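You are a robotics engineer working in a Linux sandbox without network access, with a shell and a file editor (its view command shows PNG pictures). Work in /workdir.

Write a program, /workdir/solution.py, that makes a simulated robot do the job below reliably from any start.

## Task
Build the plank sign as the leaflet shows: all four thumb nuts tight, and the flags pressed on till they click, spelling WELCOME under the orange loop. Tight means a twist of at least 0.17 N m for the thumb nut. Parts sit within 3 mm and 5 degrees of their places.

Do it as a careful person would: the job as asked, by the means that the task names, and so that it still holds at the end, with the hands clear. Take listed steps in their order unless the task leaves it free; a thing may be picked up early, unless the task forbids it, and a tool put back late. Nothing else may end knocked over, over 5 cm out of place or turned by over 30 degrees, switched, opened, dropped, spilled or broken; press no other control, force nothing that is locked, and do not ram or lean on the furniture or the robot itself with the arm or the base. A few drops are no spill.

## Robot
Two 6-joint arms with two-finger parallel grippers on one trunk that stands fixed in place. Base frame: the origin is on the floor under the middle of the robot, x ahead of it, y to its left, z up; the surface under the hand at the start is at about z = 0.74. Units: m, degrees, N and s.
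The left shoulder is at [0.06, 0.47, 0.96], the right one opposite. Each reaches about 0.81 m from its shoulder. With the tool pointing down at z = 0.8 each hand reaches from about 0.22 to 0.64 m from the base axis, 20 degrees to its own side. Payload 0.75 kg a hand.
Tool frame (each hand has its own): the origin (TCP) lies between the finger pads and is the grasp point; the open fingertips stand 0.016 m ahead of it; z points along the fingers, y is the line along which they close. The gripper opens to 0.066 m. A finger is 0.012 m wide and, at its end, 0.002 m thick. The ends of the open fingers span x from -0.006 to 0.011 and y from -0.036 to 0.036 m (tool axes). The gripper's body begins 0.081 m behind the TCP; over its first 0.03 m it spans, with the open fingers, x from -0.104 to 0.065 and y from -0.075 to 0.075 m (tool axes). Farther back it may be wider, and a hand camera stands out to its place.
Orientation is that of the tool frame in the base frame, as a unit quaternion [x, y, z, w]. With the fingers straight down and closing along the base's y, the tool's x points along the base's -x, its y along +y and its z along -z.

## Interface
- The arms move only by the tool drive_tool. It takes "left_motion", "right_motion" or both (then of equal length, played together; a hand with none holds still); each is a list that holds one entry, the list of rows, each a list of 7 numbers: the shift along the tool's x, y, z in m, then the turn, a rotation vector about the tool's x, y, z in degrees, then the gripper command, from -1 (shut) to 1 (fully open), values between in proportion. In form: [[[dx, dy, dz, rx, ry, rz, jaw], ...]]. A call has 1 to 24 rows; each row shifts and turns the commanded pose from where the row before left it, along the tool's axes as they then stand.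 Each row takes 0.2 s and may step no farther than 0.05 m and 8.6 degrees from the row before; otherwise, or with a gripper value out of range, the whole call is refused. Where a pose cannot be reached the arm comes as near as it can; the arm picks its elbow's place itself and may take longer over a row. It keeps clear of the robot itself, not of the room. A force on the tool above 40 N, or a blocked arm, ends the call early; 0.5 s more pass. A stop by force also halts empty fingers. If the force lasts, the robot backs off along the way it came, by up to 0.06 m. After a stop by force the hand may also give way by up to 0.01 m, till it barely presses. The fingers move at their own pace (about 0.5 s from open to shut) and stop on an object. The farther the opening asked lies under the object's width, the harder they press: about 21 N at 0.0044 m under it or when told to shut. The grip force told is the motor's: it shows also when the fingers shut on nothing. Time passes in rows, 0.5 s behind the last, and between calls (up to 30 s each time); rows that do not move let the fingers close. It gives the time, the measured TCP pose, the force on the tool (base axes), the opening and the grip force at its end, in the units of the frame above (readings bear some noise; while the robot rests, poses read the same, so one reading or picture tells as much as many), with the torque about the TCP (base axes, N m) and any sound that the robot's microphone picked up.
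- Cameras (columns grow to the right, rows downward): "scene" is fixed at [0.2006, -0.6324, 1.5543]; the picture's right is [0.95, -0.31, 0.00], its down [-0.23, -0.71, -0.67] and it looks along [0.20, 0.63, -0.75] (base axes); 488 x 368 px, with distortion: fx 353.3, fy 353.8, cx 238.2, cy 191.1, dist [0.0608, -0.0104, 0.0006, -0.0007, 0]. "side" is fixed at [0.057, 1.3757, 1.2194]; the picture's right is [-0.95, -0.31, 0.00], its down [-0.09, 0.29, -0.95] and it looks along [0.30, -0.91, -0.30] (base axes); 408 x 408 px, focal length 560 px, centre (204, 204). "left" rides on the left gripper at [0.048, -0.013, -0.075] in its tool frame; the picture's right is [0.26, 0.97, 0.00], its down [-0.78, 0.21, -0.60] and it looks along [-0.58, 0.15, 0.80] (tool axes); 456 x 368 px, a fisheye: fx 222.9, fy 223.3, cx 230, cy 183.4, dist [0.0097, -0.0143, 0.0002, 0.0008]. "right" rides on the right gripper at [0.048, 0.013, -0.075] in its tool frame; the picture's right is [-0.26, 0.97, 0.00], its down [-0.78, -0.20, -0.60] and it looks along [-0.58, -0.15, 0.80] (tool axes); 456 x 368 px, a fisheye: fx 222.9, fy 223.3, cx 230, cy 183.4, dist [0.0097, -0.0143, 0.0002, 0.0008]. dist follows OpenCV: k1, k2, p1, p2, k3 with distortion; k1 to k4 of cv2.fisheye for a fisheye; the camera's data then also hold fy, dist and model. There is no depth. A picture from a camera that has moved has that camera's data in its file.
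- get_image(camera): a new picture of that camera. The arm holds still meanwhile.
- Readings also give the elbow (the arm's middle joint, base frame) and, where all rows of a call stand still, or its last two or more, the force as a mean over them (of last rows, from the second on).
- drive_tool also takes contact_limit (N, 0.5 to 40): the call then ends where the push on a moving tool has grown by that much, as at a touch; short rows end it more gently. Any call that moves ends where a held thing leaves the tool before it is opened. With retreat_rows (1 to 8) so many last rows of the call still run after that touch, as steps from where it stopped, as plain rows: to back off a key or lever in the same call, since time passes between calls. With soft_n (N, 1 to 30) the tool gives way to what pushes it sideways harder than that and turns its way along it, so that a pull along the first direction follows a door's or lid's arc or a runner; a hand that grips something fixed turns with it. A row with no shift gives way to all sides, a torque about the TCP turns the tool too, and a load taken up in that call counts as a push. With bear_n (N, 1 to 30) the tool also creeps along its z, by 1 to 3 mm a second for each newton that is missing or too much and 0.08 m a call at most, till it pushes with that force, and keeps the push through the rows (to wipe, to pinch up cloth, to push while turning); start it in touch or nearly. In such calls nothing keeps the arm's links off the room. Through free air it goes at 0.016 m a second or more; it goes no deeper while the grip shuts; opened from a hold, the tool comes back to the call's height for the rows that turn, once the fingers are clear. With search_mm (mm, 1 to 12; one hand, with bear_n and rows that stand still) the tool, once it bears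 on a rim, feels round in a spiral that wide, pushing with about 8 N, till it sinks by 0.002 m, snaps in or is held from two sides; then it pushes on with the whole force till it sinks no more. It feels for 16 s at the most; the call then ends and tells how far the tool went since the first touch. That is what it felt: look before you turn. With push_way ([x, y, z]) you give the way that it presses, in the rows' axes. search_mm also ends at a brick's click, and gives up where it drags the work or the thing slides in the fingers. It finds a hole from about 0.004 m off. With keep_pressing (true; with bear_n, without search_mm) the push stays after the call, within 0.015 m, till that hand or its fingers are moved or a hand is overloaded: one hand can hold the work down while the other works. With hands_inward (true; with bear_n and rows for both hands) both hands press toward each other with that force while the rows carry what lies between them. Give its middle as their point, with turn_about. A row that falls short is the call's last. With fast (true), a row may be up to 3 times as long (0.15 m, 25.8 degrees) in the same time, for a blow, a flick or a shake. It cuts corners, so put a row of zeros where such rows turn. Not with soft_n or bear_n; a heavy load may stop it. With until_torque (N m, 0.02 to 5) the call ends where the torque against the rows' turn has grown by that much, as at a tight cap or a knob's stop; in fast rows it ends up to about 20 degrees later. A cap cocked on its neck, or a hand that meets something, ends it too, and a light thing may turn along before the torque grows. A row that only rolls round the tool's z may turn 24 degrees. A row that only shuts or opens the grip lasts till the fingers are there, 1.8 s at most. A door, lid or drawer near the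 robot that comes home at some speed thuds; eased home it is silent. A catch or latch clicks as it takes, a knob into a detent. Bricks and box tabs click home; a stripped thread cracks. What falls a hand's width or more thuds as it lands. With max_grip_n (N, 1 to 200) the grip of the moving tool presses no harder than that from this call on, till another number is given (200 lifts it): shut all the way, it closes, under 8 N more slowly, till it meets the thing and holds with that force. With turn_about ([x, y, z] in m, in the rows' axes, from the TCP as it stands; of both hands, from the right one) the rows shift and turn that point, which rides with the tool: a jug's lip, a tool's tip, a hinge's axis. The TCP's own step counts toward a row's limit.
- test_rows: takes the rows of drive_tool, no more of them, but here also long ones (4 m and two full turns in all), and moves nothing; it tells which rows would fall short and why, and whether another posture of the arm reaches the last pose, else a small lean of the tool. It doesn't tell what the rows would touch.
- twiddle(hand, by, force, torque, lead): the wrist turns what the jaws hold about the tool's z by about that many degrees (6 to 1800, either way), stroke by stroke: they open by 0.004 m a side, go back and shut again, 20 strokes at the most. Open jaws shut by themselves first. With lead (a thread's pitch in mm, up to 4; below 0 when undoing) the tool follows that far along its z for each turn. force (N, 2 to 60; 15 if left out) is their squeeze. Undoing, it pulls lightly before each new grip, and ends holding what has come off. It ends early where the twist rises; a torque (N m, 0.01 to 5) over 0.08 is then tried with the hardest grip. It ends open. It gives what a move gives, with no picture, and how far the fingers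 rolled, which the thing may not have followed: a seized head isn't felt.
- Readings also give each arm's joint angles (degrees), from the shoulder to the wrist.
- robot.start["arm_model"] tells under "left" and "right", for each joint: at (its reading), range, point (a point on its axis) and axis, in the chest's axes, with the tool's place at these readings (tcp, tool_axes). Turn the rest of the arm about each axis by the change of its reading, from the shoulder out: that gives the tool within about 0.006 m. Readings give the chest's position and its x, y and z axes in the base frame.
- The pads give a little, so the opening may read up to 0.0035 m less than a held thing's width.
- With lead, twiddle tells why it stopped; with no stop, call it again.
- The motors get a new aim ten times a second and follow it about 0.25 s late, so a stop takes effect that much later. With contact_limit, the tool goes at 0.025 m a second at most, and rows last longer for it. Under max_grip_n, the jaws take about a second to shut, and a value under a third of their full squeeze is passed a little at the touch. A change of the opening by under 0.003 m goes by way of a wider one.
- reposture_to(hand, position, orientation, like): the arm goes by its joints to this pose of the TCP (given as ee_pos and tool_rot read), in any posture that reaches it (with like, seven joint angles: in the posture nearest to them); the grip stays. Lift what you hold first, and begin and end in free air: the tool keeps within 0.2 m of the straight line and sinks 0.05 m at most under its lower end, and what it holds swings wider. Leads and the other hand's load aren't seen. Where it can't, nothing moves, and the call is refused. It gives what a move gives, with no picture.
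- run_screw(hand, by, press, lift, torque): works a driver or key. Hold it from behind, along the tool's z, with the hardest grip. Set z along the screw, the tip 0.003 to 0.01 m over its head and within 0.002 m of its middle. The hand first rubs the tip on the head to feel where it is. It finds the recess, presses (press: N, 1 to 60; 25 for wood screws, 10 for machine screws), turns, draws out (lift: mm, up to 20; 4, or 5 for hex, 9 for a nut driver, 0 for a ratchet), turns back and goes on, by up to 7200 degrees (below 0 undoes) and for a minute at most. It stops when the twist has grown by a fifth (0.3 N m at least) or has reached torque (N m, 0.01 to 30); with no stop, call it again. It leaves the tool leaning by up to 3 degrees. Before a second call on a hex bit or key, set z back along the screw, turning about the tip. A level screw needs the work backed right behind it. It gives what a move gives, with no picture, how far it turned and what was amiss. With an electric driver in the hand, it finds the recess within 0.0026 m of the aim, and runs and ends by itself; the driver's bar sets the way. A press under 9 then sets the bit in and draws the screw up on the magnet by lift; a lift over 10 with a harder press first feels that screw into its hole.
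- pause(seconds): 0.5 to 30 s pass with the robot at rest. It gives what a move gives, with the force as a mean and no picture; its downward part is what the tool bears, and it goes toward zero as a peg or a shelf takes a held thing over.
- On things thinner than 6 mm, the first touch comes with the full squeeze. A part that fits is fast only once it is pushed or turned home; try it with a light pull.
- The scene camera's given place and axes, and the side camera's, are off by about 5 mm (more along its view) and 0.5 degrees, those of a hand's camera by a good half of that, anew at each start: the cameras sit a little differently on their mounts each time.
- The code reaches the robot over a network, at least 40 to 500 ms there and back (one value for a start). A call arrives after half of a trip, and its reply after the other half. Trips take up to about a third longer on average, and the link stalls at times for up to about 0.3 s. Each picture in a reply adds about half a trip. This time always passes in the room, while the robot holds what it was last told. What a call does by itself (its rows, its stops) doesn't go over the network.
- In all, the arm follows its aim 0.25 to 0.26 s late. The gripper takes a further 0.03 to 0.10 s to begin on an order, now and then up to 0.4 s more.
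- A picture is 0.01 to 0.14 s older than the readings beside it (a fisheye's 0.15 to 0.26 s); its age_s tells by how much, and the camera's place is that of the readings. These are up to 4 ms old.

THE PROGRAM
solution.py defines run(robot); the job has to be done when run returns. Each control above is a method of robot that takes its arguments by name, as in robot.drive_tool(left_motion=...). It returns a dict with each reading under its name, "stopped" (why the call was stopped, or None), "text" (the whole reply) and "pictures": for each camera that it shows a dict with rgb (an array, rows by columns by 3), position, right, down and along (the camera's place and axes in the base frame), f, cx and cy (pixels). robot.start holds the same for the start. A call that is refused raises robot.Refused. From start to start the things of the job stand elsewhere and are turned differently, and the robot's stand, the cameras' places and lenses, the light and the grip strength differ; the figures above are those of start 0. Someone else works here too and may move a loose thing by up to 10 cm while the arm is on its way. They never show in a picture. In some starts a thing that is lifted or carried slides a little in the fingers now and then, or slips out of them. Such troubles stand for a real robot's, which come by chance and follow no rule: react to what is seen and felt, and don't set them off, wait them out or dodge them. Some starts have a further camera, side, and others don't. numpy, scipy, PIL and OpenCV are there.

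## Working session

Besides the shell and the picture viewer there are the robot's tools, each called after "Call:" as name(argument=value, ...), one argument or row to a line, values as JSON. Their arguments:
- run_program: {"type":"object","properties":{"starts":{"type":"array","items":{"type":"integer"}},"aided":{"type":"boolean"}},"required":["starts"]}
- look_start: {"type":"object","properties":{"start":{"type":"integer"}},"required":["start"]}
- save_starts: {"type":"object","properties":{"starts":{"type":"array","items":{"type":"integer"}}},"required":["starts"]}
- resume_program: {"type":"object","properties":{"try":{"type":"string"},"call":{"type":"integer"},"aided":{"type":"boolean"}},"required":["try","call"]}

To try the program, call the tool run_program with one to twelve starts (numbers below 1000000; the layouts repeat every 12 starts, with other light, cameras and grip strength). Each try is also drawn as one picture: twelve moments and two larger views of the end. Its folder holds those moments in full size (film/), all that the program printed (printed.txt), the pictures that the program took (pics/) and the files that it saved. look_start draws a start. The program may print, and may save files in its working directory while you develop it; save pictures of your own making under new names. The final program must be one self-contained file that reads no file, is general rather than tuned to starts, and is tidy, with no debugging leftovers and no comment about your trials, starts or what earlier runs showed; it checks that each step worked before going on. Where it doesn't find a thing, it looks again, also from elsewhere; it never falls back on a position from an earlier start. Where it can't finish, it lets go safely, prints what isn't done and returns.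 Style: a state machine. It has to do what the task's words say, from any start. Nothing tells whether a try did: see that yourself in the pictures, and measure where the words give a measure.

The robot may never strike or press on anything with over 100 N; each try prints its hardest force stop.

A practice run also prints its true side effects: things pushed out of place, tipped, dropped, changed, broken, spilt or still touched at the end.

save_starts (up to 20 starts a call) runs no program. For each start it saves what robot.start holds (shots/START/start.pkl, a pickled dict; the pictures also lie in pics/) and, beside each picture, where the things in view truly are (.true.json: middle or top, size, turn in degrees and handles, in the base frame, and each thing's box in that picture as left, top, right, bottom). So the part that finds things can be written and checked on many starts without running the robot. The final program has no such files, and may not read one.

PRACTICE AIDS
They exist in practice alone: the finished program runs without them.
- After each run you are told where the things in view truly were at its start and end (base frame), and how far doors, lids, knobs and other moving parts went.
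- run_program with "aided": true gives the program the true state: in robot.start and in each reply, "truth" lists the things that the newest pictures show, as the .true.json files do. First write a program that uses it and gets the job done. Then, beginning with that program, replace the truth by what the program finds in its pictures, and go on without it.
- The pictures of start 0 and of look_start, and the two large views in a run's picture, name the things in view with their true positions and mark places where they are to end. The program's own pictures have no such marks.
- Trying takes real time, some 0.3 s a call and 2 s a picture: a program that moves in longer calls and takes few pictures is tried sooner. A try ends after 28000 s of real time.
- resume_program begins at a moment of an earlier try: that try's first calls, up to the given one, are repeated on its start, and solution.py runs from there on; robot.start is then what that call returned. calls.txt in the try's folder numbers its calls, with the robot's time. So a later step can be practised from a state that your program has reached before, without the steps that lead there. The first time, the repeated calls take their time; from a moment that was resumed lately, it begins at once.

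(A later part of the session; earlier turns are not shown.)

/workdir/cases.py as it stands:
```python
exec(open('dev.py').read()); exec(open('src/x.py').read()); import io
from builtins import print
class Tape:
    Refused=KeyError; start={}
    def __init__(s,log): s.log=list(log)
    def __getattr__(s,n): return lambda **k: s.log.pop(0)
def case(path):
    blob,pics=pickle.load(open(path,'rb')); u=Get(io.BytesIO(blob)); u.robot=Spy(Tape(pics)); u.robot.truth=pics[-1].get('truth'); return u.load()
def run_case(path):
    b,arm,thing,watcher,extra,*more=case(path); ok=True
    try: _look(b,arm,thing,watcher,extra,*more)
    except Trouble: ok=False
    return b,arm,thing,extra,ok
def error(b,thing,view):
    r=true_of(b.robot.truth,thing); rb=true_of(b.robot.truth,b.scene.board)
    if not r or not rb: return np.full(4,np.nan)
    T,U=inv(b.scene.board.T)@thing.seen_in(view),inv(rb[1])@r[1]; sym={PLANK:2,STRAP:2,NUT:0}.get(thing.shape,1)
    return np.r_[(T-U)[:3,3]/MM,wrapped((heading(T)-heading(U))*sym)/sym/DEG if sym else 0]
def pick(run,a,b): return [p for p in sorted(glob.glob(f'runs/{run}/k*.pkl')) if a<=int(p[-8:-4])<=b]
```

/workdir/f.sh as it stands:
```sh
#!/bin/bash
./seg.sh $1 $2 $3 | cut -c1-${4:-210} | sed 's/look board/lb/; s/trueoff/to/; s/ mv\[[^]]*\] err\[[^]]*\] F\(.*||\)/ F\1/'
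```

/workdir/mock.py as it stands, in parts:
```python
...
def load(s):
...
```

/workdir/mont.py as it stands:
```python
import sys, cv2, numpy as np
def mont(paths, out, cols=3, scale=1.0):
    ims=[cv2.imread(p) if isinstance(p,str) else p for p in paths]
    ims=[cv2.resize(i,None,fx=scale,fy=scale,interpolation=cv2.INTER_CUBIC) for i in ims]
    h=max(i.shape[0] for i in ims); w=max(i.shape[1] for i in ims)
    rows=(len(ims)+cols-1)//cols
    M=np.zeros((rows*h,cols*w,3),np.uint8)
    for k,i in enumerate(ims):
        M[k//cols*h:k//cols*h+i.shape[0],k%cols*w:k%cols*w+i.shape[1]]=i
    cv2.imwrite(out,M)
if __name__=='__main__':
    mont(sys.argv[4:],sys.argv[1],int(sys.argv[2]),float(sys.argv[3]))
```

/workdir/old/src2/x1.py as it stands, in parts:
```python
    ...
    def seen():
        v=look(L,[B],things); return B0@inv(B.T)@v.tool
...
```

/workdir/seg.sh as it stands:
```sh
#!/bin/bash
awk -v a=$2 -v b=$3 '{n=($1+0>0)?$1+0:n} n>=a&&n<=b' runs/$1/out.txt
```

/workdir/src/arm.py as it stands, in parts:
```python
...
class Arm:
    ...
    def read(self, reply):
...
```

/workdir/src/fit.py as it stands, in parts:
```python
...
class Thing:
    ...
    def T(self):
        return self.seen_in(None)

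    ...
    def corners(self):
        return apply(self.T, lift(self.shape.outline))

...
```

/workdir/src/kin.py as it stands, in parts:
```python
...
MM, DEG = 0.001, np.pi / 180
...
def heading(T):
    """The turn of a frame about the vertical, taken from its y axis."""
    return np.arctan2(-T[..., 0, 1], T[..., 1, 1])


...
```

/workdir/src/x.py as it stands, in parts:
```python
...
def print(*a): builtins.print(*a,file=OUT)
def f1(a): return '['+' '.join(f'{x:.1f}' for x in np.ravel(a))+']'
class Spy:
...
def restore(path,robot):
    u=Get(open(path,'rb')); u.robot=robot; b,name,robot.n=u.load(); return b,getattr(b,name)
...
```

```bash
cd /workdir && cat > /tmp/b.py <<'E'
import pickle,glob,re,sys
for d in sorted(glob.glob('runs/0[23]*')):
    try: txt=open(d+'/out.txt').read().split('\n')
    except: continue
    for i,l in enumerate(txt):
        if 'left the tool' in l and not l.startswith('   >'):
            n=next((int(x.split()[0]) for x in txt[i:] if 'SURVEY' in x),None)
            f=f'{d}/l{n:04d}_survey.pkl' if n else ''
            if not glob.glob(f): print(d,'no log'); continue
            L=pickle.load(open(f,'rb')); seen={}
            for e in L:
                for t in e['reply'].get('truth') or []:
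                    if t['tilt']>5: seen[t['name']]=(t['centre'],t['tilt'])
            print(d[5:],n,l[:10],seen)
E
python3 /tmp/b.py
cat > /tmp/c.py <<'E'
exec(open('/workdir/cases.py').read())
for n in ('c1360_fetch','c1425_fetch'):
    b,_=restore(f'runs/033_start38/{n}.pkl',Spy(Tape([])))
    print(n,[(t.name,(t.T[:2,3]*1e3).round().tolist()) for t in b.scene.loose],b.scene.tray.T[:2,3])
E
python3 /tmp/c.py; grep -c SURVEY runs/033_start38/out.txt; grep SURVEY runs/033_start38/out.txt
```

```text
runs/020_start17 no log
022_start5 104 present: s {}
027_start6 122 present: s {}
028_start5 445 start_nut: {}
029_start6 252 present: s {}
031_start14 757 relay: sto {}
031_start14 883 relay: sto {}
031_start15 230 thread: st {'green plank': ([0.339, 0.095, 0.773], 22)}
031_start15 288 present: s {'green plank': ([0.326, 0.135, 0.765], 166)}
031_start17 101 present: s {'purple plank': ([0.382, 0.162, 0.772], 26)}
031_start22 538 present: s {}
031_start23 477 present: s {'thumb nut': ([0.37, -0.161, 0.775], 19)}
runs/031_start23 no log
033_start34 132 present: s {}
033_start34 377 thread: st {}
c1360_fetch [('O', [365.0, -265.0]), ('E', [416.0, -301.0]), ('L', [519.0, -312.0]), ('E', [465.0, -225.0]), ('M', [399.0, -462.0]), ('C', [545.0, -385.0]), ('W', [333.0, -360.0]), ('nut', [607.0, -159.0])] [ 0.4 -0.3]
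c1425_fetch [('O', [365.0, -265.0]), ('L', [520.0, -313.0]), ('E', [538.0, -271.0]), ('E', [416.0, -302.0]), ('M', [399.0, -462.0]), ('C', [545.0, -386.0]), ('W', [333.0, -361.0]), ('nut', [688.0, -454.0])] [ 0.4 -0.3]
8
0 t=0 SURVEY
346 t=607 SURVEY
1384 t=2401 SURVEY
1430 t=2506 SURVEY
1474 t=2605 SURVEY
1568 t=2778 SURVEY
1636 t=2926 SURVEY
1723 t=3142 SURVEY
```

```bash
cd /workdir && cat > /tmp/b.py <<'E'
import pickle,glob,re,sys,numpy as np
for f in ('runs/033_start33/l1*_tighten.pkl','runs/033_start39/l0[45]*_tighten.pkl','runs/033_start42/l06*_recover.pkl'):
  for g in sorted(glob.glob(f)):
    L=pickle.load(open(g,'rb'))
    for e in L:
        r=e['reply']
        if 'out of reach' in r['text']:
            side='left' if 'left_motion' in e['args'] else 'right'
            print(g,[l for l in r['text'].split('\n') if 'reach' in l],r[side+'_joint angles'],r[side+'_ee_pos'],e['args'][side+'_motion'][0][:3])
E
python3 /tmp/b.py; ./f.sh 033_start42 575 640 170 | grep -v "  roll" ; ./f.sh 033_start38 118 346 150 | grep -v "^ *[0-9]* lb" | awk 'NR%2==0' | head -40
```

```text
runs/033_start33/l1184_tighten.pkl ["right hand out of reach, approached as far as the arm can: row 1 (row 1: the arm can't take that pose from this posture; short by 0.0 m and 3.0 degrees)"] [53.1, 45.5, 0.0, 72.6, -1.7, 64.9, -122.0] [0.3702, -0.0655, 0.7872] [[0.0, 0.0, 0.0, 0.0, 0.0, 0.0, 0.06969696969696959]]
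runs/033_start39/l0493_tighten.pkl ["left hand out of reach, approached as far as the arm can: row 1 (row 1: the arm can't take that pose from this posture; short by 0.0 m and 3.0 degrees)"] [42.3, 19.9, 0.0, 122.1, 1.3, 39.9, 142.2] [0.3066, 0.2417, 0.7861] [[0.0, 0.0, 0.0, 0.0, 0.0, 0.0, 0.07575757575757591]]
runs/033_start42/l0635_recover.pkl ['left hand out of reach, approached as far as the arm can: row 12 (row 12: the arm would meet the other arm; short by 0.015 m and 5.0 degrees)'] [52.7, 31.2, 0.0, 91.1, -2.7, 56.0, 44.5] [0.3489, 0.1036, 0.8266] [[-0.0014, -0.0005, -0.0102, 0.12, -0.03, -0.05, -1.0], [-0.0006, -0.0002, -0.0104, -0.01, -0.05, -0.02, -1.0], [0.0, -0.0, 0.0, 0.0, 0.0, 0.0, -1.0]]
577 t=1302 RELAY
581 t=1311 CHOOSE
581 t=1311 FETCH nut left tilt 0 open 16 cost 0.2 from [310.7 4.8 774.2] to [387.0 251.2 780.5] mount
  584 look nut m1.00/21 mv[1.6 1.8 -0.1 0.0] err[-7.6 0.7 -0.4 0.0] F[-6.3 13.2 0.9]
  586 look nut m0.95/19 mv[-0.3 -0.1 0.7 -0.0] err[-7.9 0.6 0.3 0.0] F[0.2 -0.3 4.1]
      shut 23.9 of 25.5 F[-5.4 11.6 2.6]
591 t=1332 PRESENT
  594 lb m0.90/20 mv[0.6 0.1 -0.3 -0.1] err[-6.5 0.0 -1.1 -0.3] F[-7.8 -10.8 0.9]
  604 lb m1.00/4 F[0.3 -0.1 3.0] || nut m0.36/13 err[-3.0 2.2 2.6 0.0] to[0.6 -1.5 31.5 0.0] tilt 0
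      gaps [-2.4 0.8 34.1] [-2.4 0.8 34.1] hand [-1.7 -0.1 0.4 -0.0 -0.0 -0.0] w23.9
604 t=1360 THREAD
  606 lb m0.00/0 F[1.7 -1.3 2.8] || nut m0.46/14 err[-3.0 1.7 1.6 0.0] to[1.6 -2.5 14.5 0.0] tilt 1
      gaps [-1.4 -0.9 16.1] [-1.4 -0.9 16.1] hand [-1.4 0.4 0.5 -0.0 -0.0 -0.0] w23.9
  615 lb m0.00/0 F[0.1 0.9 -7.5] || nut m0.39/13 err[-3.4 2.0 2.6 0.0] to[4.6 -1.6 11.5 0.0] tilt 0
      gaps [1.2 0.4 14.1] [1.2 0.4 14.1] hand [-1.7 -0.1 0.0 -0.0 -0.1 -0.0] w23.9
  617 lb m0.00/0 F[9.8 -6.9 -5.6] || nut m0.28/13 err[-4.3 2.5 0.6 0.0] to[3.5 -3.6 13.5 0.0] tilt 1
      gaps [-0.7 -1.1 14.1] [-0.7 -1.1 14.1] hand [-1.9 -0.2 0.6 -0.0 -0.0 0.0] w23.9
  626 lb m0.00/0 F[0.9 -1.3 3.1] || nut m0.64/13 err[-3.9 1.7 0.8 0.0] to[4.6 -2.6 12.5 0.0] tilt 0
      gaps [0.7 -0.9 13.3] [0.7 -0.9 13.3] hand [-1.6 -0.3 0.4 -0.0 -0.0 -0.0] w23.9
      wiggle 6 left 7.7 F[-1.2 1.1 9.1]
  633 lb m0.00/0 F[-1.2 1.1 9.1] || nut m0.46/13 err[-4.2 2.5 2.0 0.0] to[3.6 -1.6 9.5 0.0] tilt 0
      gaps [-0.6 0.9 11.5] [-0.6 0.9 11.5] hand [-1.7 -0.3 -0.8 -0.0 -0.1 -0.0] w23.9
thread: the nut does not go on
635 t=1424 RECOVER
   >636 left hand out of reach, approached as far as the arm can: row 12 (row 12: the arm would meet the other arm; short by 0.015 m and 5.0 degrees) | 
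recover: the left hand fell short
636 t=1428 RECOVER
118 t=252 FETCH purple plank left tilt 8 open 16 cost 1.0 from [464.0 274.2 762.9] to [363.8 -16.7 763.3] mount
  124 look purple m1.00/143 mv[0.3 0.2 0.1 -0.0] err[2.1 1.7 -1.5 -0.6] F[1.9 -1.1 -4.4]
128 t=268 PRESENT
132 t=277 THREAD
      gaps [-2.8 0.3 32.7] [-3.0 0.7 21.3] hand [-0.8 0.5 -0.4 -0.1 -0.4 0.3] w39.4
      gaps [0.2 2.0 34.9] [0.1 1.1 27.2] hand [-1.7 0.2 -1.3 -0.1 0.0 0.1] w39.4
      wiggle 12 left 0.2 F[-4.2 6.1 1.9]
      gaps [1.0 2.4 33.8] [0.8 11.4 28.8] hand [-0.8 0.2 -1.7 0.2 -1.3 0.2] w39.4
      gaps [1.0 0.7 20.9] [0.9 -0.4 14.2] hand [-0.7 0.5 -0.9 0.1 1.3 0.3] w39.4
      gaps [0.0 1.5 20.9] [-0.1 0.7 15.0] hand [-1.0 0.2 -1.6 0.1 3.6 0.2] w39.4
      gaps [0.6 1.6 20.0] [0.5 2.0 13.9] hand [-1.5 0.2 -2.2 -0.1 2.2 0.1] w39.4
      gaps [0.2 0.6 21.2] [0.2 -0.6 16.0] hand [-0.9 0.4 -1.6 -0.2 4.4 0.2] w39.4
      gaps [1.3 3.5 22.9] [1.3 2.5 17.5] hand [-2.0 0.2 -2.2 -0.2 7.5 0.2] w39.4
      wiggle 3 left -1.4 F[-9.5 14.6 1.1]
      gaps [-0.9 -0.3 36.5] [-1.2 -1.8 25.7] hand [-1.5 0.4 -2.1 -0.2 13.0 0.6] w39.4
      gaps [1.1 2.2 36.4] [1.0 2.7 28.5] hand [-2.0 0.2 -2.4 -0.3 13.2 0.5] w39.4
      gaps [1.3 1.4 34.7] [1.2 2.9 26.3] hand [-2.5 0.2 -2.3 -0.5 13.3 0.5] w39.4
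      gaps [2.4 2.1 24.3] [2.3 3.3 24.7] hand [-2.5 0.2 -2.3 -0.4 13.4 0.5] w39.4
      gaps [1.8 1.6 35.4] [1.6 -1.7 25.3] hand [-1.7 0.3 -2.1 -0.5 13.7 0.6] w39.4
      gaps [-0.1 0.6 36.1] [-0.3 1.5 28.0] hand [-2.0 0.2 -2.3 -0.5 13.8 0.6] w39.4
      wiggle 6 left 8.6 F[0.1 0.6 -3.3]
thread: the left hand does not reach [ 0.4 -0.   0.8]
346 t=607 SURVEY
```

```bash
cd /workdir && ./f.sh 033_start38 128 235 200 | sed 's/F\[[^]]*\] ||//' | head -60;  python3 mont.py /tmp/m.png 2 0.6 runs/033_start42/o0586.jpg runs/033_start42/o0604.jpg runs/033_start42/o0617.jpg runs/033_start35/o0561.jpg
```

```text
128 t=268 PRESENT
  132 lb m0.93/153  purple m1.00/181 err[-1.8 0.8 -0.6 -0.3] to[2.1 -0.6 46.0 0.0] tilt 1
      gaps [0.3 1.1 45.1] [0.2 -0.6 45.6] hand [-0.7 0.5 -0.6 0.1 -0.4 0.3] w39.4
132 t=277 THREAD
  135 lb m0.94/139  purple m0.99/187 err[-7.1 1.0 -8.8 0.9] to[1.2 1.5 34.0 0.0] tilt 2
      gaps [-5.6 0.2 33.9] [-6.2 4.9 16.5] hand [-1.0 0.5 -0.5 0.1 -0.4 0.3] w39.4
  145 lb m0.85/136  purple m0.99/185 err[-7.0 1.2 -9.0 1.1] to[4.1 -0.7 36.0 -1.0] tilt 0
      gaps [-2.8 0.3 32.7] [-3.0 0.7 21.3] hand [-0.8 0.5 -0.4 -0.1 -0.4 0.3] w39.4
  150 lb m0.82/134  purple m0.99/183 err[-7.0 2.1 -9.1 1.0] to[7.1 -0.8 40.0 -1.0] tilt 0
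      gaps [0.2 1.3 35.5] [0.0 1.2 26.2] hand [-1.2 0.2 -1.2 -0.2 -0.0 0.1] w39.4
  155 lb m0.84/136  purple m0.99/184 err[-6.0 1.3 -9.0 0.8] to[6.1 0.2 40.0 -1.0] tilt 0
      gaps [0.2 2.0 34.9] [0.1 1.1 27.2] hand [-1.7 0.2 -1.3 -0.1 0.0 0.1] w39.4
  163 lb m0.82/133  purple m0.99/184 err[-6.4 2.2 -9.6 1.0] to[7.1 -0.8 41.0 -1.0] tilt 1
      gaps [0.8 1.3 35.9] [0.6 1.4 27.0] hand [-1.8 0.2 -1.3 -0.2 0.1 0.1] w39.4
      wiggle 12 left 0.2 F[-4.2 6.1 1.9]
  177 lb m0.85/136  purple m0.99/189 err[-4.2 0.0 -8.0 0.5] to[5.1 -0.7 22.0 -1.0] tilt 0
      gaps [1.0 0.6 19.2] [0.8 -2.1 8.9] hand [-1.3 0.2 -1.7 0.1 -1.5 0.2] w39.4
  180 lb m0.90/128  purple m0.98/187 err[-4.2 6.7 -2.7 1.8] to[5.1 0.3 34.0 0.0] tilt 1
      gaps [1.0 2.4 33.8] [0.8 11.4 28.8] hand [-0.8 0.2 -1.7 0.2 -1.3 0.2] w39.4
  188 lb m0.84/123  purple m0.98/185 err[-3.3 5.5 -3.8 1.6] to[3.9 -4.7 22.0 -2.0] tilt 0
      gaps [0.6 1.9 21.2] [0.5 -0.2 15.2] hand [-0.7 0.5 -1.0 0.1 0.2 0.3] w39.4
  194 lb m0.87/126  purple m0.99/186 err[-4.0 4.9 -4.5 1.8] to[4.9 -4.7 22.0 -2.0] tilt 0
      gaps [1.0 0.7 20.9] [0.9 -0.4 14.2] hand [-0.7 0.5 -0.9 0.1 1.3 0.3] w39.4
  199 lb m0.84/123  purple m0.99/184 err[-2.9 4.2 -4.2 2.0] to[4.0 -2.7 24.0 -2.0] tilt 1
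      gaps [1.2 1.6 24.6] [1.0 1.4 15.0] hand [-0.7 0.2 -1.6 0.1 2.0 0.2] w39.4
  206 lb m0.87/125  purple m0.99/182 err[-3.0 3.8 -4.0 1.8] to[3.0 -2.6 22.0 -2.0] tilt 1
      gaps [0.0 1.5 20.9] [-0.1 0.7 15.0] hand [-1.0 0.2 -1.6 0.1 3.6 0.2] w39.4
      wiggle 4 left 4.9 F[5.7 -8.1 2.6]
  212 lb m0.94/127  purple m0.99/185 err[-4.5 3.6 -5.1 1.1] to[5.0 -1.7 22.0 -1.0] tilt 1
      gaps [0.6 1.6 20.0] [0.5 2.0 13.9] hand [-1.5 0.2 -2.2 -0.1 2.2 0.1] w39.4
  215 lb m0.90/123  purple m0.99/182 err[-2.8 5.9 -2.2 1.8] to[3.0 -1.6 27.0 -1.0] tilt 1
      gaps [0.3 2.2 29.6] [0.1 6.3 20.0] hand [-1.5 0.2 -2.2 0.1 2.7 0.1] w39.4
  221 lb m0.92/123  purple m0.98/180 err[-3.7 4.7 -3.4 1.8] to[3.9 -4.7 22.0 -2.0] tilt 1
      gaps [0.2 0.6 21.2] [0.2 -0.6 16.0] hand [-0.9 0.4 -1.6 -0.2 4.4 0.2] w39.4
  230 lb m0.94/123  purple m0.98/179 err[-3.1 4.8 -3.7 2.0] to[3.9 -4.7 22.0 -2.0] tilt 1
      gaps [0.8 0.1 20.9] [0.8 0.1 15.7] hand [-1.3 0.5 -1.5 -0.3 5.9 0.2] w39.4
```

View /tmp/m.png

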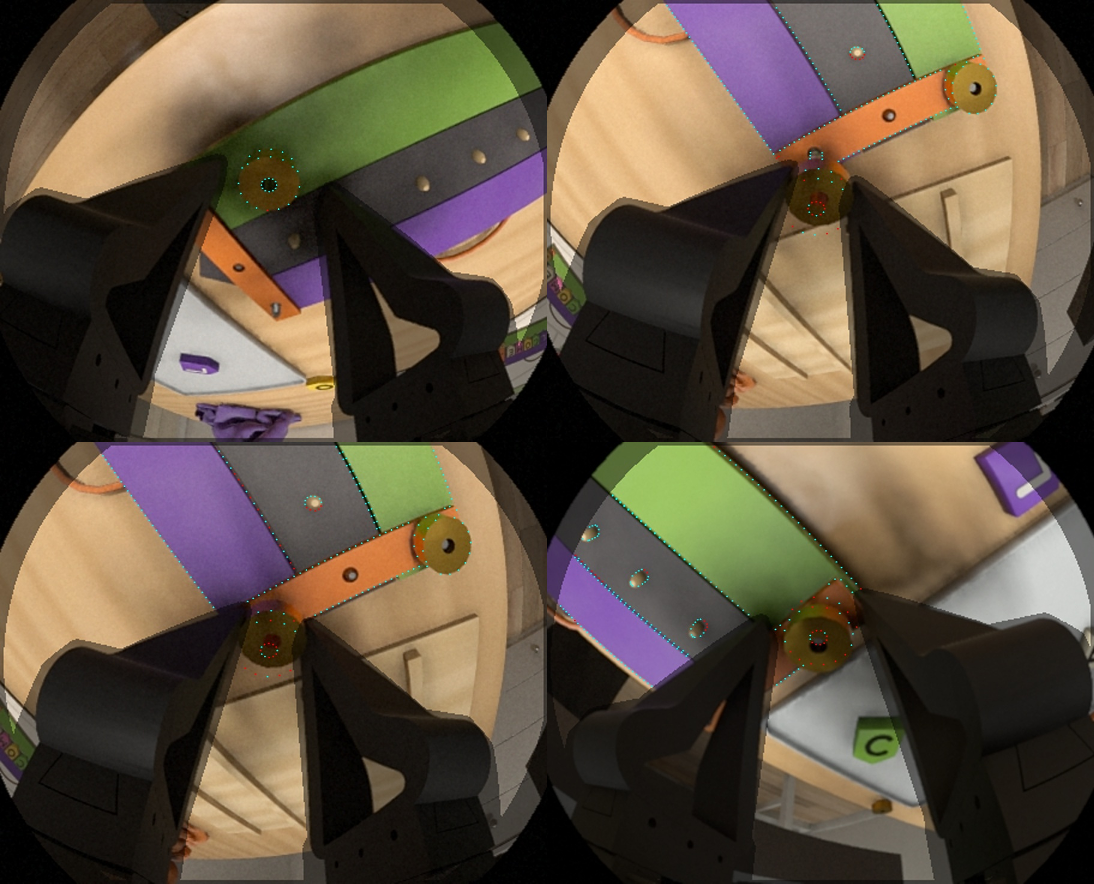

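```bash
cd /workdir && cat src/fit.py
```

```text
OUTLINE, FOOT, CREASE, IN_HOLE, ON_POST = range(5)


def tint(rgb):
    """Colour apart from brightness: red against green, and blue against green."""
    light = np.log(np.maximum(rgb, 0) + 10)
    return np.stack([light[..., 0] - light[..., 1], light[..., 2] - light[..., 1]], -1)


def edge_points(shape, eye, focal, holes=True):
    """Points on the edges that are seen from the eye: place, tangent, a point just inside, kind, blur in pixels."""
    rows = []

    def add(P, tangent, inward, kind, doubt=0.0):
        rows.append(np.c_[P, np.broadcast_to(tangent, P.shape), P + 0.2 * MM * inward, np.full(len(P), kind),
                          np.broadcast_to(doubt, len(P))])

    def pixels(P, step, tangent):
        ray = P - eye
        across = np.cross(ray, tangent)
        return focal * np.abs(across @ step) / np.linalg.norm(across, axis=1) / np.linalg.norm(ray, axis=1)

    for a, side, length, normal in zip(shape.outline, shape.sides, shape.lengths, lift(shape.normals)):
        count = max(1, int(length / (3 * MM)))
        P = lift(a + side * ((np.arange(count) + 0.5) / count)[:, None])
        tangent = lift(side / length)
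        if (eye - P[0]) @ normal < 0:
            add(P, tangent, -normal, OUTLINE)
            continue
        wall = pixels(P, UP * shape.wall, tangent)
        wide = wall > 3.5
        add(P[wide], tangent, -normal, CREASE)
        add(P[wide] - UP * shape.wall, tangent, UP, FOOT, 0.3)
        add(P[~wide] - UP * shape.wall * 0.6, tangent, -normal, OUTLINE, wall[~wide] * 0.6)
    around = lift(ring(1.0, 12))
    for centre in shape.holes if holes else ():
        add(lift(centre) + around * shape.hole_radius, np.cross(UP, around), around, IN_HOLE)
    for x, y, height, tip in shape.posts:
        levels, radii = np.array([0, height - 2 * (POST - tip), height]), np.array([POST, POST, tip])
        ray = unit([x, y, height / 2] - eye)
        side = unit(np.cross(UP, ray))
        normals = np.delete(ring(1.0, 12), (0, 6), 0) @ [side, np.cross(ray, side)]
        span = np.linalg.norm(normals[:, :2], axis=1, keepdims=True)
        outermost = (levels * normals[:, 2:] + radii * span).argmax(1)
        add(lift([x, y] + radii[outermost, None] * normals[:, :2] / span, levels[outermost]), np.cross(ray, normals),
            -normals, ON_POST, 0.3)
        shank = np.arange(1 * MM, levels[1], 1.5 * MM / np.hypot(*ray[:2]))
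        for outward in (side, -side):
            add(lift(np.tile([x, y], (len(shank), 1)), shank) + outward * POST, np.cross(ray, side), -outward, ON_POST)
    rows = np.vstack(rows)
    return rows[:, :3], rows[:, 3:6], rows[:, 6:9], rows[:, 9].astype(int), rows[:, 10]


def find_edges(view, X, tangents, inner, reach, masked=True):
    """Looks across each expected edge; gives its strongest steps with the colours on both sides."""
    at = view.project(X)
    along = view.project(X + 0.2 * MM * tangents) - at
    spacing = np.linalg.norm(along, axis=1) * 15
    along /= np.linalg.norm(along, axis=1)[:, None] + 1e-12
    normal = np.c_[along[:, 1], -along[:, 0]]
    normal *= np.where(((view.project(inner) - at) * normal).sum(1) > 0, -1, 1)[:, None]
    steps = np.arange(-reach - 2.5, reach + 2.6, 0.5)
    line = at[:, None] + steps[:, None] * normal[:, None]
    colour = sum(sample(view.rgb, line + k * along[:, None], cv2.INTER_CUBIC) for k in (-1.2, 0, 1.2)) / 3
    clear = (sample(view.clear, line)[:, 5:-5] > 0.99) | (not masked)
    light = np.sqrt(np.maximum(colour, 0) + 10)
    strength = np.linalg.norm(light[:, 7:-3] - light[:, 3:-7], axis=2)
    soft = np.minimum(np.linalg.norm(light[:, 10:] - light[:, 7:-3], axis=2),
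                      np.linalg.norm(light[:, 3:-7] - light[:, :-10], axis=2))
    peak = np.zeros_like(clear)
    peak[:, 1:-1] = (strength[:, 1:-1] > strength[:, :-2]) & (strength[:, 1:-1] >= strength[:, 2:])
    sharp = np.maximum(strength - 0.8 * soft, 0) * (peak & clear)
    best = np.argsort(-sharp, 1)[:, :max(4, reach // 4)].clip(1, strength.shape[1] - 2)
    row = np.arange(len(X))[:, None]
    rise = np.linalg.norm(colour[:, 7:-3] - colour[:, 3:-7], axis=2)
    a, b, c = (rise[row, best + k] for k in (-1, 0, 1))
    offset = steps[5:-5][best] + 0.25 * np.clip((a - c) / np.minimum(a - 2 * b + c, -1e-9), -3, 3)
    return dict(at=at, normal=normal, offset=offset, strength=sharp[row, best], spacing=spacing,
                inside=colour[row, best + 1], outside=colour[row, best + 9])


class Edges:
    """The edges of one thing in one picture."""

    def __init__(self, view, thing, others, reach):
        self.view, self.thing, self.count = view, thing, 0
        frame = inv(view.T) @ thing.seen_in(view)
        eye = inv(frame)[:3, 3]
        if eye[2] < 0.01:
            return
        P, tangent, inner, kind, doubt = edge_points(thing.shape, eye, view.f[0], not thing.mounted)
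        X = apply(frame, P)
        keep = (X[:, 2] > 0.02) & (sample(view.clear, view.project(X)) > 0.99)
        for other in others:
            if other is not thing and keep.any() and not (other.name == 'hand' and other.parent is view.arm):
                into = inv(other.seen_in(view)) @ view.T
                keep &= ~other.shape.hides(into[:3, 3], apply(into, X), 1.5 * MM)
        self.count = int(keep.sum())
        if not self.count:
            return
        self.P, self.kind, self.doubt = P[keep], kind[keep], doubt[keep]
        found = find_edges(view, X[keep], tangent[keep] @ frame[:3, :3].T, apply(frame, inner[keep]), reach)
        self.normal = found['normal']
        self.place = (found['at'] * self.normal).sum(1)[:, None] + found['offset']
        self.share = np.where(self.kind < IN_HOLE, np.minimum(1, found['spacing'] / 4), 0.7)
        self.counted = self.share * (np.isin(self.kind, (OUTLINE, IN_HOLE)) | (thing.shape is not NUT))
        self.merit = self.judge(found, frame)
        self.noise = view.grain / (found['strength'] + 1e-3)

    def judge(self, found, frame):
        view, thing = self.view, self.thing
        inside, outside = tint(found['inside']), tint(found['outside'])
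        merit = np.minimum(found['strength'] / (3 * view.grain), 1) ** 2 * np.sqrt(found['strength'])
        face = view.project(apply(frame, self.P[self.kind <= CREASE] * [0.8, 0.6, 0]))
        face = face[sample(view.clear, face) > 0.99] if len(face) else face
        brighter = found['inside'].sum(2) > found['outside'].sum(2)
        if thing.shape is BOARD:
            greyer = (inside - outside) @ [-0.6, 0.8]
            gates = [1, 1.05 - brighter, 0.05 + brighter, 1, np.clip(0.3 + greyer * 6, 0.05, 1)]
            return merit * np.choose(self.kind[:, None], gates)
        if len(face) > 3:
            own = np.median(tint(sample(view.rgb, face)), axis=0)
            spread = 0.12 + 0.3 * np.linalg.norm(own)
            like_in, like_out = (np.exp(-0.5 * ((side - own) ** 2).sum(2) / spread ** 2) for side in (inside, outside))
            outline = 0.03 + like_in * (1.05 - like_out)
            brass = np.clip((inside - outside) @ [3, -5], 0, 1)
            gates = [outline, outline, 0.03 + 0.5 * like_in * like_out, like_in * brighter, like_out * brass]
            merit = merit * np.choose(self.kind[:, None], gates)
        return merit

    def misses(self):
        """Distances in pixels to the edges found, how they change with a shift, and the points in the base frame."""
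        view = self.view
        world = apply(self.thing.seen_in(view), self.P)
        X = apply(inv(view.T), world)
        at = (view.project(X) * self.normal).sum(1)
        slope = np.stack([(view.project(X + 1e-5 * axis) * self.normal).sum(1) - at for axis in view.T[:3, :3]], 1)
        return at[:, None] - self.place, slope / 1e-5, world

    def equations(self, slack):
        """The same for the best edge at each point, weighted by the trust in it."""
        miss, slope, world = self.misses()
        variance = 0.16 + self.doubt[:, None] ** 2 + np.minimum(self.noise, 3) ** 2
        near = 1 / (1 + miss ** 2 / (slack ** 2 + 2 * variance))
        vote = self.merit * near ** 2
        row, best = np.arange(len(miss)), vote.argmax(1)
        trust = vote[row, best] / (vote.sum(1) + 0.02) * near[row, best] ** 2
        self.miss = miss[row, best]
        self.hit = (np.abs(self.miss) < 1.2 + self.doubt) & (self.merit[row, best] > 0.08)
        weight = np.sqrt(self.share * trust / (variance[row, best] + 0.1 * slack ** 2))
        return self.miss * weight, slope * weight[:, None], world


def jump(view, things, others, reach=32):
    """The pose of the first thing, which bears the rest, after the level shift and turn that most edges vote for."""
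    root = things[0]
    groups = [group for group in (Edges(view, thing, others, reach) for thing in things) if group.count]
    if not groups:
        return root.local
    miss, slope, world = (np.concatenate(column) for column in zip(*(group.misses() for group in groups)))
    merit = np.concatenate([np.minimum(group.merit, 1) * group.share[:, None] for group in groups])
    steps = np.arange(-reach, reach + 1)
    votes = (merit[..., None] * np.exp(-0.5 * ((miss[..., None] + steps) / 1.8) ** 2)).max(1)
    votes[:, [0, -1]] = 0
    frame = root.base_in(view)[:3, :3]
    lever = np.c_[slope @ frame[:, :2], np.cross(world - root.seen_in(view)[:3, 3], slope) @ frame[:, 2]]
    spread, fine = root.spread[[0, 1, 5]], np.array([1, 1, 1.6 / root.shape.radius]) * MM
    counts = (2.5 * spread / fine).astype(int)
    trials = (np.indices(2 * counts + 1).reshape(3, -1).T - counts) * fine
    score = np.zeros(len(trials))
    for row, change in zip(votes, lever):
        score += row.take((trials @ change + reach + 0.5).astype(int), mode='clip')
    x, y, yaw = trials[(score * (1 - 0.01 * ((trials / spread) ** 2).sum(1))).argmax()]
    return shifted(root.local, np.array([x, y, 0, 0, 0, yaw]))


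def adjust(views, things, reaches, others=(), shared=None):
    """Moves the things, and a little the cameras, till the modelled edges lie on those in the pictures.

    shared maps an arm to the spread of the unknowns that all of its pictures have in common (see View.lever).
    """
    shared = shared or {}
    slots, size = {}, 0
    for key, width in [(t, 6) for t in things] + [(v, 6) for v in views] + [(a, len(s)) for a, s in shared.items()]:
        slots[key] = slice(size, size + width)
        size += width
    common = {arm: np.zeros(len(spread)) for arm, spread in shared.items()}
    own = {view: np.zeros(6) for view in views}
    for view in views:
        view.correct(np.zeros(6))
    for reach in reaches:
        groups = [Edges(view, thing, list(things) + list(others), reach) for view in views for thing in things]
        groups = [group for group in groups if group.count]
        for slack in np.geomspace(0.7 * reach, max(0.2 * reach, 0.5), 4):
            H, g = np.zeros((size, size)), np.zeros(size)

            def add(where, J, r):
                H[np.ix_(where, where)] += J.T @ J
                g[where] += J.T @ r

            index = np.arange(size)
            for thing in things:
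                add(index[slots[thing]], *thing.expectation())
            for view in views:
                add(index[slots[view]], np.diag(1 / view.spread), own[view] / view.spread)
            for arm, spread in shared.items():
                add(index[slots[arm]], np.diag(1 / spread), common[arm] / spread)
            for group in groups:
                r, slope, world = group.equations(slack)
                view, thing, blocks = group.view, group.thing, []
                while thing in slots:
                    frame = thing.base_in(view)[:3, :3]
                    arm = world - thing.seen_in(view)[:3, 3]
                    blocks.append((thing, np.c_[slope @ frame, np.cross(arm, slope) @ frame]))
                    thing = thing.parent
                if view.arm is None or thing is not view.arm:
                    J = -np.c_[slope, np.cross(world - view.tool[:3, 3], slope)]
                    blocks += [(view, J)] + ([(view.arm, J @ view.lever)] if view.arm in shared else [])
                add(np.concatenate([index[slots[key]] for key, _ in blocks]), np.hstack([J for _, J in blocks]), r)
            step = -np.linalg.solve(H, g)
            for thing in things:
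                thing.local = shifted(thing.local, step[slots[thing]])
            for arm in shared:
                common[arm] += step[slots[arm]]
            for view in views:
                own[view] += step[slots[view]]
                view.correct(own[view] + (view.lever @ common[view.arm] if view.arm in shared else 0))
    covariance = np.linalg.inv(H)
    for thing in things:
        mine = [group for group in groups if group.thing is thing]
        thing.support = sum(group.counted.sum() for group in mine)
        thing.match = sum((group.counted * group.hit).sum() for group in mine) / max(thing.support, 1e-6)
        thing.error = np.sqrt(np.diag(covariance)[slots[thing]])
    for view in views:
        view.groups = [group for group in groups if group.view is view]
        view.error = np.sqrt(np.diag(covariance)[slots[view]])
    return common


def track(views, group, fitted, others):
    """Fits things from where they are expected, or from farther off if that fits clearly better.

    The first of the group bears the rest of it. Gives the share of the group's edges that were seen.
    """
    def fit(poses):
        for thing, local in zip(fitted, poses):
            thing.local = local
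        adjust(views, fitted, (10, 7, 5, 3, 3), others)
        support = sum(thing.support for thing in group)
        return sum(thing.support * thing.match for thing in group) / (support + 1), [thing.local for thing in fitted]

    near = [thing.local for thing in fitted]
    far = [jump(views[0], group, fitted + others)] + near[1:]
    leap = np.abs(difference(far[0], near[0])) @ [1, 1, 0, 0, 0, group[0].shape.radius]
    far_share, far = fit(far) if leap > 2.5 * MM else (0, None)
    share = fit(near)[0]
    return fit(far)[0] if far_share > share + 0.03 else share


class Thing:
    """Something on the table. Its pose is kept in the frame of its parent: the table (None), the board or a hand."""

    def __init__(self, name, shape, local, parent=None):
        self.name, self.shape, self.parent, self.mounted = name, shape, parent, False
        self.score = self.support = self.match = 0.0
        self.lay(local)

    def base_in(self, view):
        return np.eye(4) if self.parent is None else self.parent.seen_in(view)

    def seen_in(self, view):
        return self.base_in(view) @ self.local

    @property
    def T(self):
        return self.seen_in(None)

    @property
    def corners(self):
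        return apply(self.T, lift(self.shape.outline))

    def distance(self, places):
        """How far places lie outside its outline, seen from above."""
        T = self.T
        return self.shape.distance(apply(inv(T), lift(np.asarray(places)[..., :2], T[2, 3])))

    def lay(self, local):
        """Gives it a pose, and takes the height and slant of that pose as those at which it rests."""
        self.local, self.rest = local, inv(level(local, 0)) @ local

    def expect(self, local, spread):
        self.local, self.expected, self.spread = local, local, np.array(spread) * UNITS

    def expect_resting(self, spread):
        self.expect(level(self.local, 0) @ self.rest, spread)

    def expectation(self):
        return np.diag(1 / self.spread), difference(self.local, self.expected) / self.spread


FINGER_EDGES = np.array([[(9.34, 2.67, 15), (16.33, 15.58, -18)], [(8, 0, 16.12), (-2.5, 0, 15.16)],
                         [(-0.5, 0, 15), (-11.74, 3.02, -17)]]) * MM


def mount_shift(views):
    """How far a hand's camera sits from its given place, from the outlines of the open fingers in its pictures."""
    share = np.linspace(0.15, 0.85, 10)[:, None, None]
    ends = FINGER_EDGES + [0, views[0].width / 2, 0]
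    points = (ends[:, 0] * (1 - share) + ends[:, 1] * share).reshape(-1, 3)
    tangents = np.tile([unit(b - a) for a, b in ends], (len(share), 1))
    inner = points + 0.005 * ([3 * MM, 4 * MM + views[0].width / 2, 0] - points)
    points, tangents, inner = (np.vstack([a, a * [1, -1, 1]]) for a in (points, tangents, inner))
    mount, shift = views[0].arm.nominal_mount, np.zeros(3)
    for reach in (22, 14, 8, 4, 3):
        frame = inv(pose(None, shift) @ mount)
        X, slopes, misses = apply(frame, points), [], []
        for view in views:
            found = find_edges(view, X, tangents @ frame[:3, :3].T, apply(frame, inner), reach, masked=False)
            dark = found['inside'].sum(2)
            merit = found['strength'] * (found['inside'].max(2) < 80) * (found['outside'].sum(2) > 2 * dark)
            row, best = np.arange(len(X)), merit.argmax(1)
            slope = np.stack([((view.project(X - 1e-5 * axis) - found['at']) * found['normal']).sum(1) / 1e-5
                              for axis in frame[:3, :3].T], 1)
            good = merit[row, best] > 1
            slopes.append(slope[good])
            misses.append(found['offset'][row, best][good])
        slope, miss, step = np.vstack(slopes), np.concatenate(misses), np.zeros(3)
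        for slack in np.geomspace(reach, 0.5, 6):
            weighted = slope / (1 + ((miss - slope @ step) / slack) ** 2)[:, None] ** 2
            step = np.linalg.solve(weighted.T @ slope + np.eye(3) * 1e5, weighted.T @ miss)
        shift += step
    return shift
```

```bash
cd /workdir && python3 mont.py /tmp/m.png 1 0.75 runs/033_start38/o0132.jpg runs/033_start38/o0135.jpg
```

```text
(no output)
```

View /tmp/m.png

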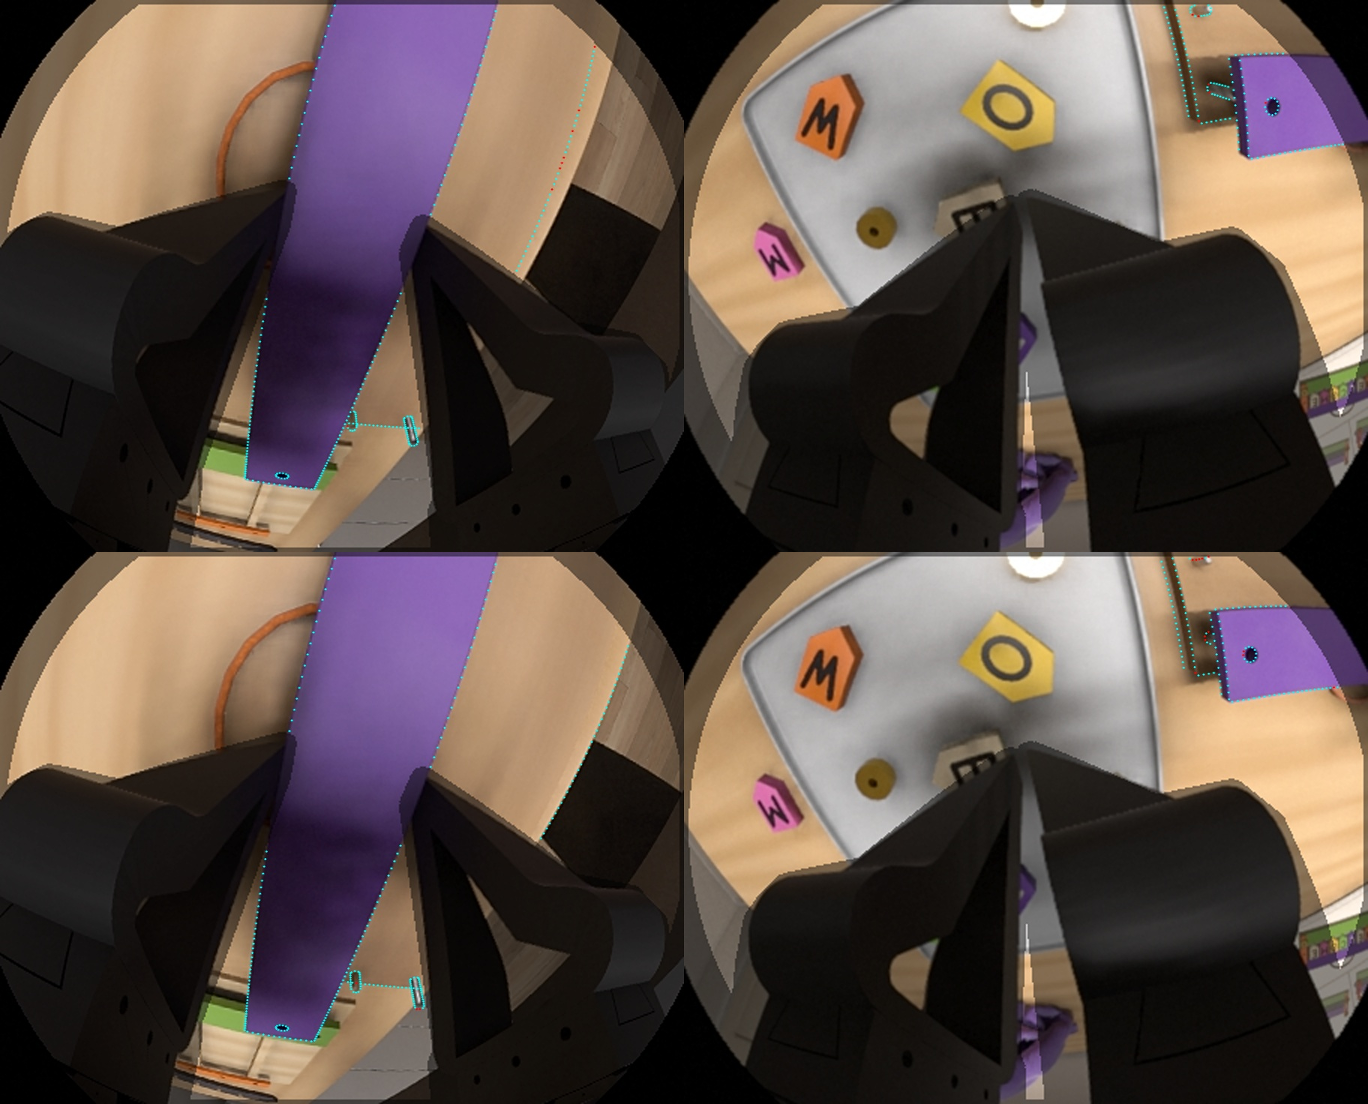

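```bash
cd /workdir && cat src/drag.py; cat > /tmp/c.py <<'E'
exec(open('/workdir/cases.py').read())
import glob
for d in sorted(glob.glob('runs/033_*')):
    out=[]
    for pat in ('present','inspect'):
        f=sorted(glob.glob(f'{d}/c*_{pat}.pkl'))
        if not f: continue
        b,_=restore(f[0],Spy(Tape([])))
        B=b.scene.board; out.append(f'{pat} {f1(B.T[:2,3]*1e3)} {heading(B.T)/DEG:.0f} near {B.corners[:,0].min()*1e3:.0f}')
    print(d[-2:],f'front {b.scene.front*1e3:.0f}',*out)
E
python3 /tmp/c.py
```

```text
BENCH = 0.36
GYRATION = 0.14
BOARD_RIM = np.array([(x, y) for x in np.linspace(-0.158, 0.158, 9) for y in (-0.063, 0.063)]
                     + [(x, y) for x in (-0.158, 0.158) for y in (-0.03, 0, 0.03)])

Pull = namedtuple('Pull', 'arm stud grasp path swept')


def turned_by(states, points):
    """Points of the board on the table; a state of the board is its x, y and turn."""
    cos, sin = np.cos(states[..., 2]), np.sin(states[..., 2])
    x, y = points[..., 0], points[..., 1]
    return states[..., :2] + np.stack([cos * x - sin * y, sin * x + cos * y], -1)


def trail(states, studs, targets, steps=12):
    """The states that the board goes through while one of its studs is drawn straight to a place."""
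    path = [states]
    for left in range(steps, 0, -1):
        at = turned_by(path[-1], studs)
        step, around = (targets - at) / left, (at - path[-1][:, :2])[:, ::-1] * [-1, 1]
        turn = (around * step).sum(1, keepdims=True) / (GYRATION ** 2 + (around ** 2).sum(1, keepdims=True))
        path.append(path[-1] + np.c_[step - around * turn, turn])


class Bench:
    """The place between the tray and the rack where the hands reach all of the board, and the way there."""

    def __init__(self, scene, arms):
        self.scene, self.arms = scene, arms
        self.state = np.r_[scene.board.T[:2, 3], heading(scene.board.T)]
        options = lift(Grid((max(scene.front + 0.045, 0.325), -0.15), (0.4, 0.35), 5 * MM).places.reshape(-1, 2), np.pi / 2)
        self.goal = options[(self.drawback(options) + np.abs(options[:, 0] - BENCH) / 10).argmin()]
        self.astray = self.miss(self.state)

    def room(self, states):
        rim = turned_by(states[..., None, :], BOARD_RIM)
        return np.minimum(self.scene.tray.distance(rim), self.scene.rack.distance(rim)).min(-1)

    def drawback(self, states):
        """By how much a place lacks room, the studs lie too far from the hands and the middle from the left hand."""
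        studs, (left, right) = turned_by(states[..., None, :], np.array(STUDS)), (arm.shoulder[:2] for arm in self.arms)
        far = np.linalg.norm(studs - np.where(studs[..., 1:] > states[..., None, 1:2], left, right), axis=-1).max(-1)
        return (np.maximum(0.024 - self.room(states), 0) + np.maximum(far - 0.54, 0)
                + np.maximum(np.linalg.norm(states[..., :2] - left, axis=-1) - 0.52, 0) / 2)

    def miss(self, states):
        """How far the board's ends lie from their places, whichever way round it lies."""
        ends = np.array([(END, 0), (-END, 0)])
        now, goal = turned_by(states[..., None, :], ends), turned_by(self.goal, ends)
        return np.min([np.linalg.norm(now - goal[::way], axis=-1).max(-1) for way in (1, -1)], axis=0)

    def in_the_way(self, path):
        """Which of the loose small parts the board comes near on each of these paths."""
        parts = [part for part in self.scene.loose if part.shape not in LONG
                 and not any(self.scene.is_threaded(part, seat) for name, seat in LEAFLET if name == part.name)]
        offsets = np.array([part.T[:2, 3] for part in parts]).reshape(-1, 2) - path[..., None, :2]
        local = turned_by((path * [0, 0, -1])[..., None, :], offsets)
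        gap = np.minimum(BOARD.distance(local), HANGER.distance(local)).min(0) - [part.shape.radius for part in parts]
        return parts, gap < 0.014

    def plan(self, count=6000):
        """The first of the best few pulls, found by trying many."""
        random, goal_studs = np.random.default_rng(0), turned_by(self.goal, np.array(STUDS))
        room = min(self.room(self.state), 0.015)
        reach = max(turned_by(self.state, BOARD_RIM)[:, 0].max(), BACK - 0.03)
        beam, plans = [(self.state, 0.0, self.in_the_way(self.state[None])[1] & False, [])], []
        for _ in range(4):
            parents = random.integers(len(beam), size=count)
            states, spent, met = (np.array([entry[k] for entry in beam])[parents] for k in range(3))
            studs, hands = np.array(STUDS)[random.integers(4, size=count)], random.integers(2, size=count)
            tilts = random.choice([0, 0, 0, 12, 24, 34], count)
            scatter = random.choice([0.003, 0.015, 0.04, 0.08], (count, 1)) * random.normal(size=(count, 2))
            path = trail(states, studs, goal_studs[random.integers(4, size=count)] + scatter)
            turn, held = path[..., 2] - states[:, 2], turned_by(path, studs)
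            out = held - np.array([arm.shoulder[:2] for arm in self.arms])[hands]
            lean = np.arctan2(out[0, :, 1], out[0, :, 0]) + turn
            wrist = out - ((WRIST + TIP) * np.sin(tilts * DEG))[:, None] * np.stack([np.cos(lean), np.sin(lean)], -1)
            depth = turned_by(path[..., None, :], BOARD.outline)[..., 0]
            excess = [np.linalg.norm(wrist, axis=2) - REACH + 0.015, room - self.room(path), depth.max(2) - reach,
                      self.scene.front - 0.03 - depth.min(2), self.goal[0] - 0.015 - path[..., 0], 0.1 * (np.abs(turn) - 100 * DEG)]
            spent = spent + 1 + 3 * np.linalg.norm(held[-1] - held[0], axis=1) + (tilts / 25) ** 2
            spent += sum(np.maximum(each, 0).max(0) for each in excess) / (2 * MM)
            met = met | self.in_the_way(path)[1]
            cost, miss = spent + 0.7 * met.sum(1), self.miss(path[-1])

            def entry(k):
                pull = self.arms[hands[k]], studs[k], lean[0, k], tilts[k], path[:, k]
                return path[-1, k], spent[k], met[k], beam[parents[k]][3] + [pull]

            final = cost + np.maximum(miss - 6 * MM, 0) / (4 * MM)
            plans.append((final.min(), entry(final.argmin())[3]))
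            beam = [entry(k) for k in np.argsort(cost + miss / 0.03)[:150]]
        pulls = min(plans, key=lambda plan: plan[0])[1]
        arm, stud, lean, tilt, path = pulls[0]
        covered = [part for part in self.scene.mounted if part.distance(apply(self.scene.board.T, lift(stud))) < 0]
        nut = any(part.shape is NUT for part in covered)
        tips = max([9 * MM] + [part.local[2, 3] + 3 * MM for part in covered if part.shape in LONG])
        T = fingertips_at(lift(stud, tips), (lean - self.state[2]) / DEG, tilt)
        grasp = Grasp(T, 2 * (NUT.radius if nut else POST), 0.042 if nut else 0.032, 26 * MM - tips)
        return Pull(arm, stud, grasp, path, np.vstack([pull[4] for pull in pulls]))
32 front 260 present [324.8 11.1] -93 near 257 inspect [289.5 3.4] -97 near 211
33 front 242 present [360.3 91.0] -88 near 294 inspect [337.7 66.9] -98 near 257
34 front 263 present [336.5 25.8] -92 near 270 inspect [316.8 17.0] -95 near 243
35 front 238 present [341.5 -17.9] 92 near 276 inspect [320.1 -22.4] 98 near 239
36 front 264 present [327.1 134.5] -89 near 264
37 front 283 present [330.2 4.8] -90 near 270 inspect [318.3 3.5] -92 near 253
38 front 244 present [321.8 -18.8] -87 near 254
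39 front 239 present [365.2 90.3] -89 near 302 inspect [340.7 88.0] -89 near 279
40 front 295 present [368.5 48.3] -90 near 308 inspect [353.4 37.5] -96 near 278
41 front 245 present [371.2 48.9] 92 near 306 inspect [350.1 54.6] 94 near 280
42 front 248 present [359.5 93.0] -88 near 295 inspect [328.9 100.1] -94 near 259
43 front 248 present [359.5 89.7] -93 near 291 inspect [346.0 99.1] -98 near 266
```

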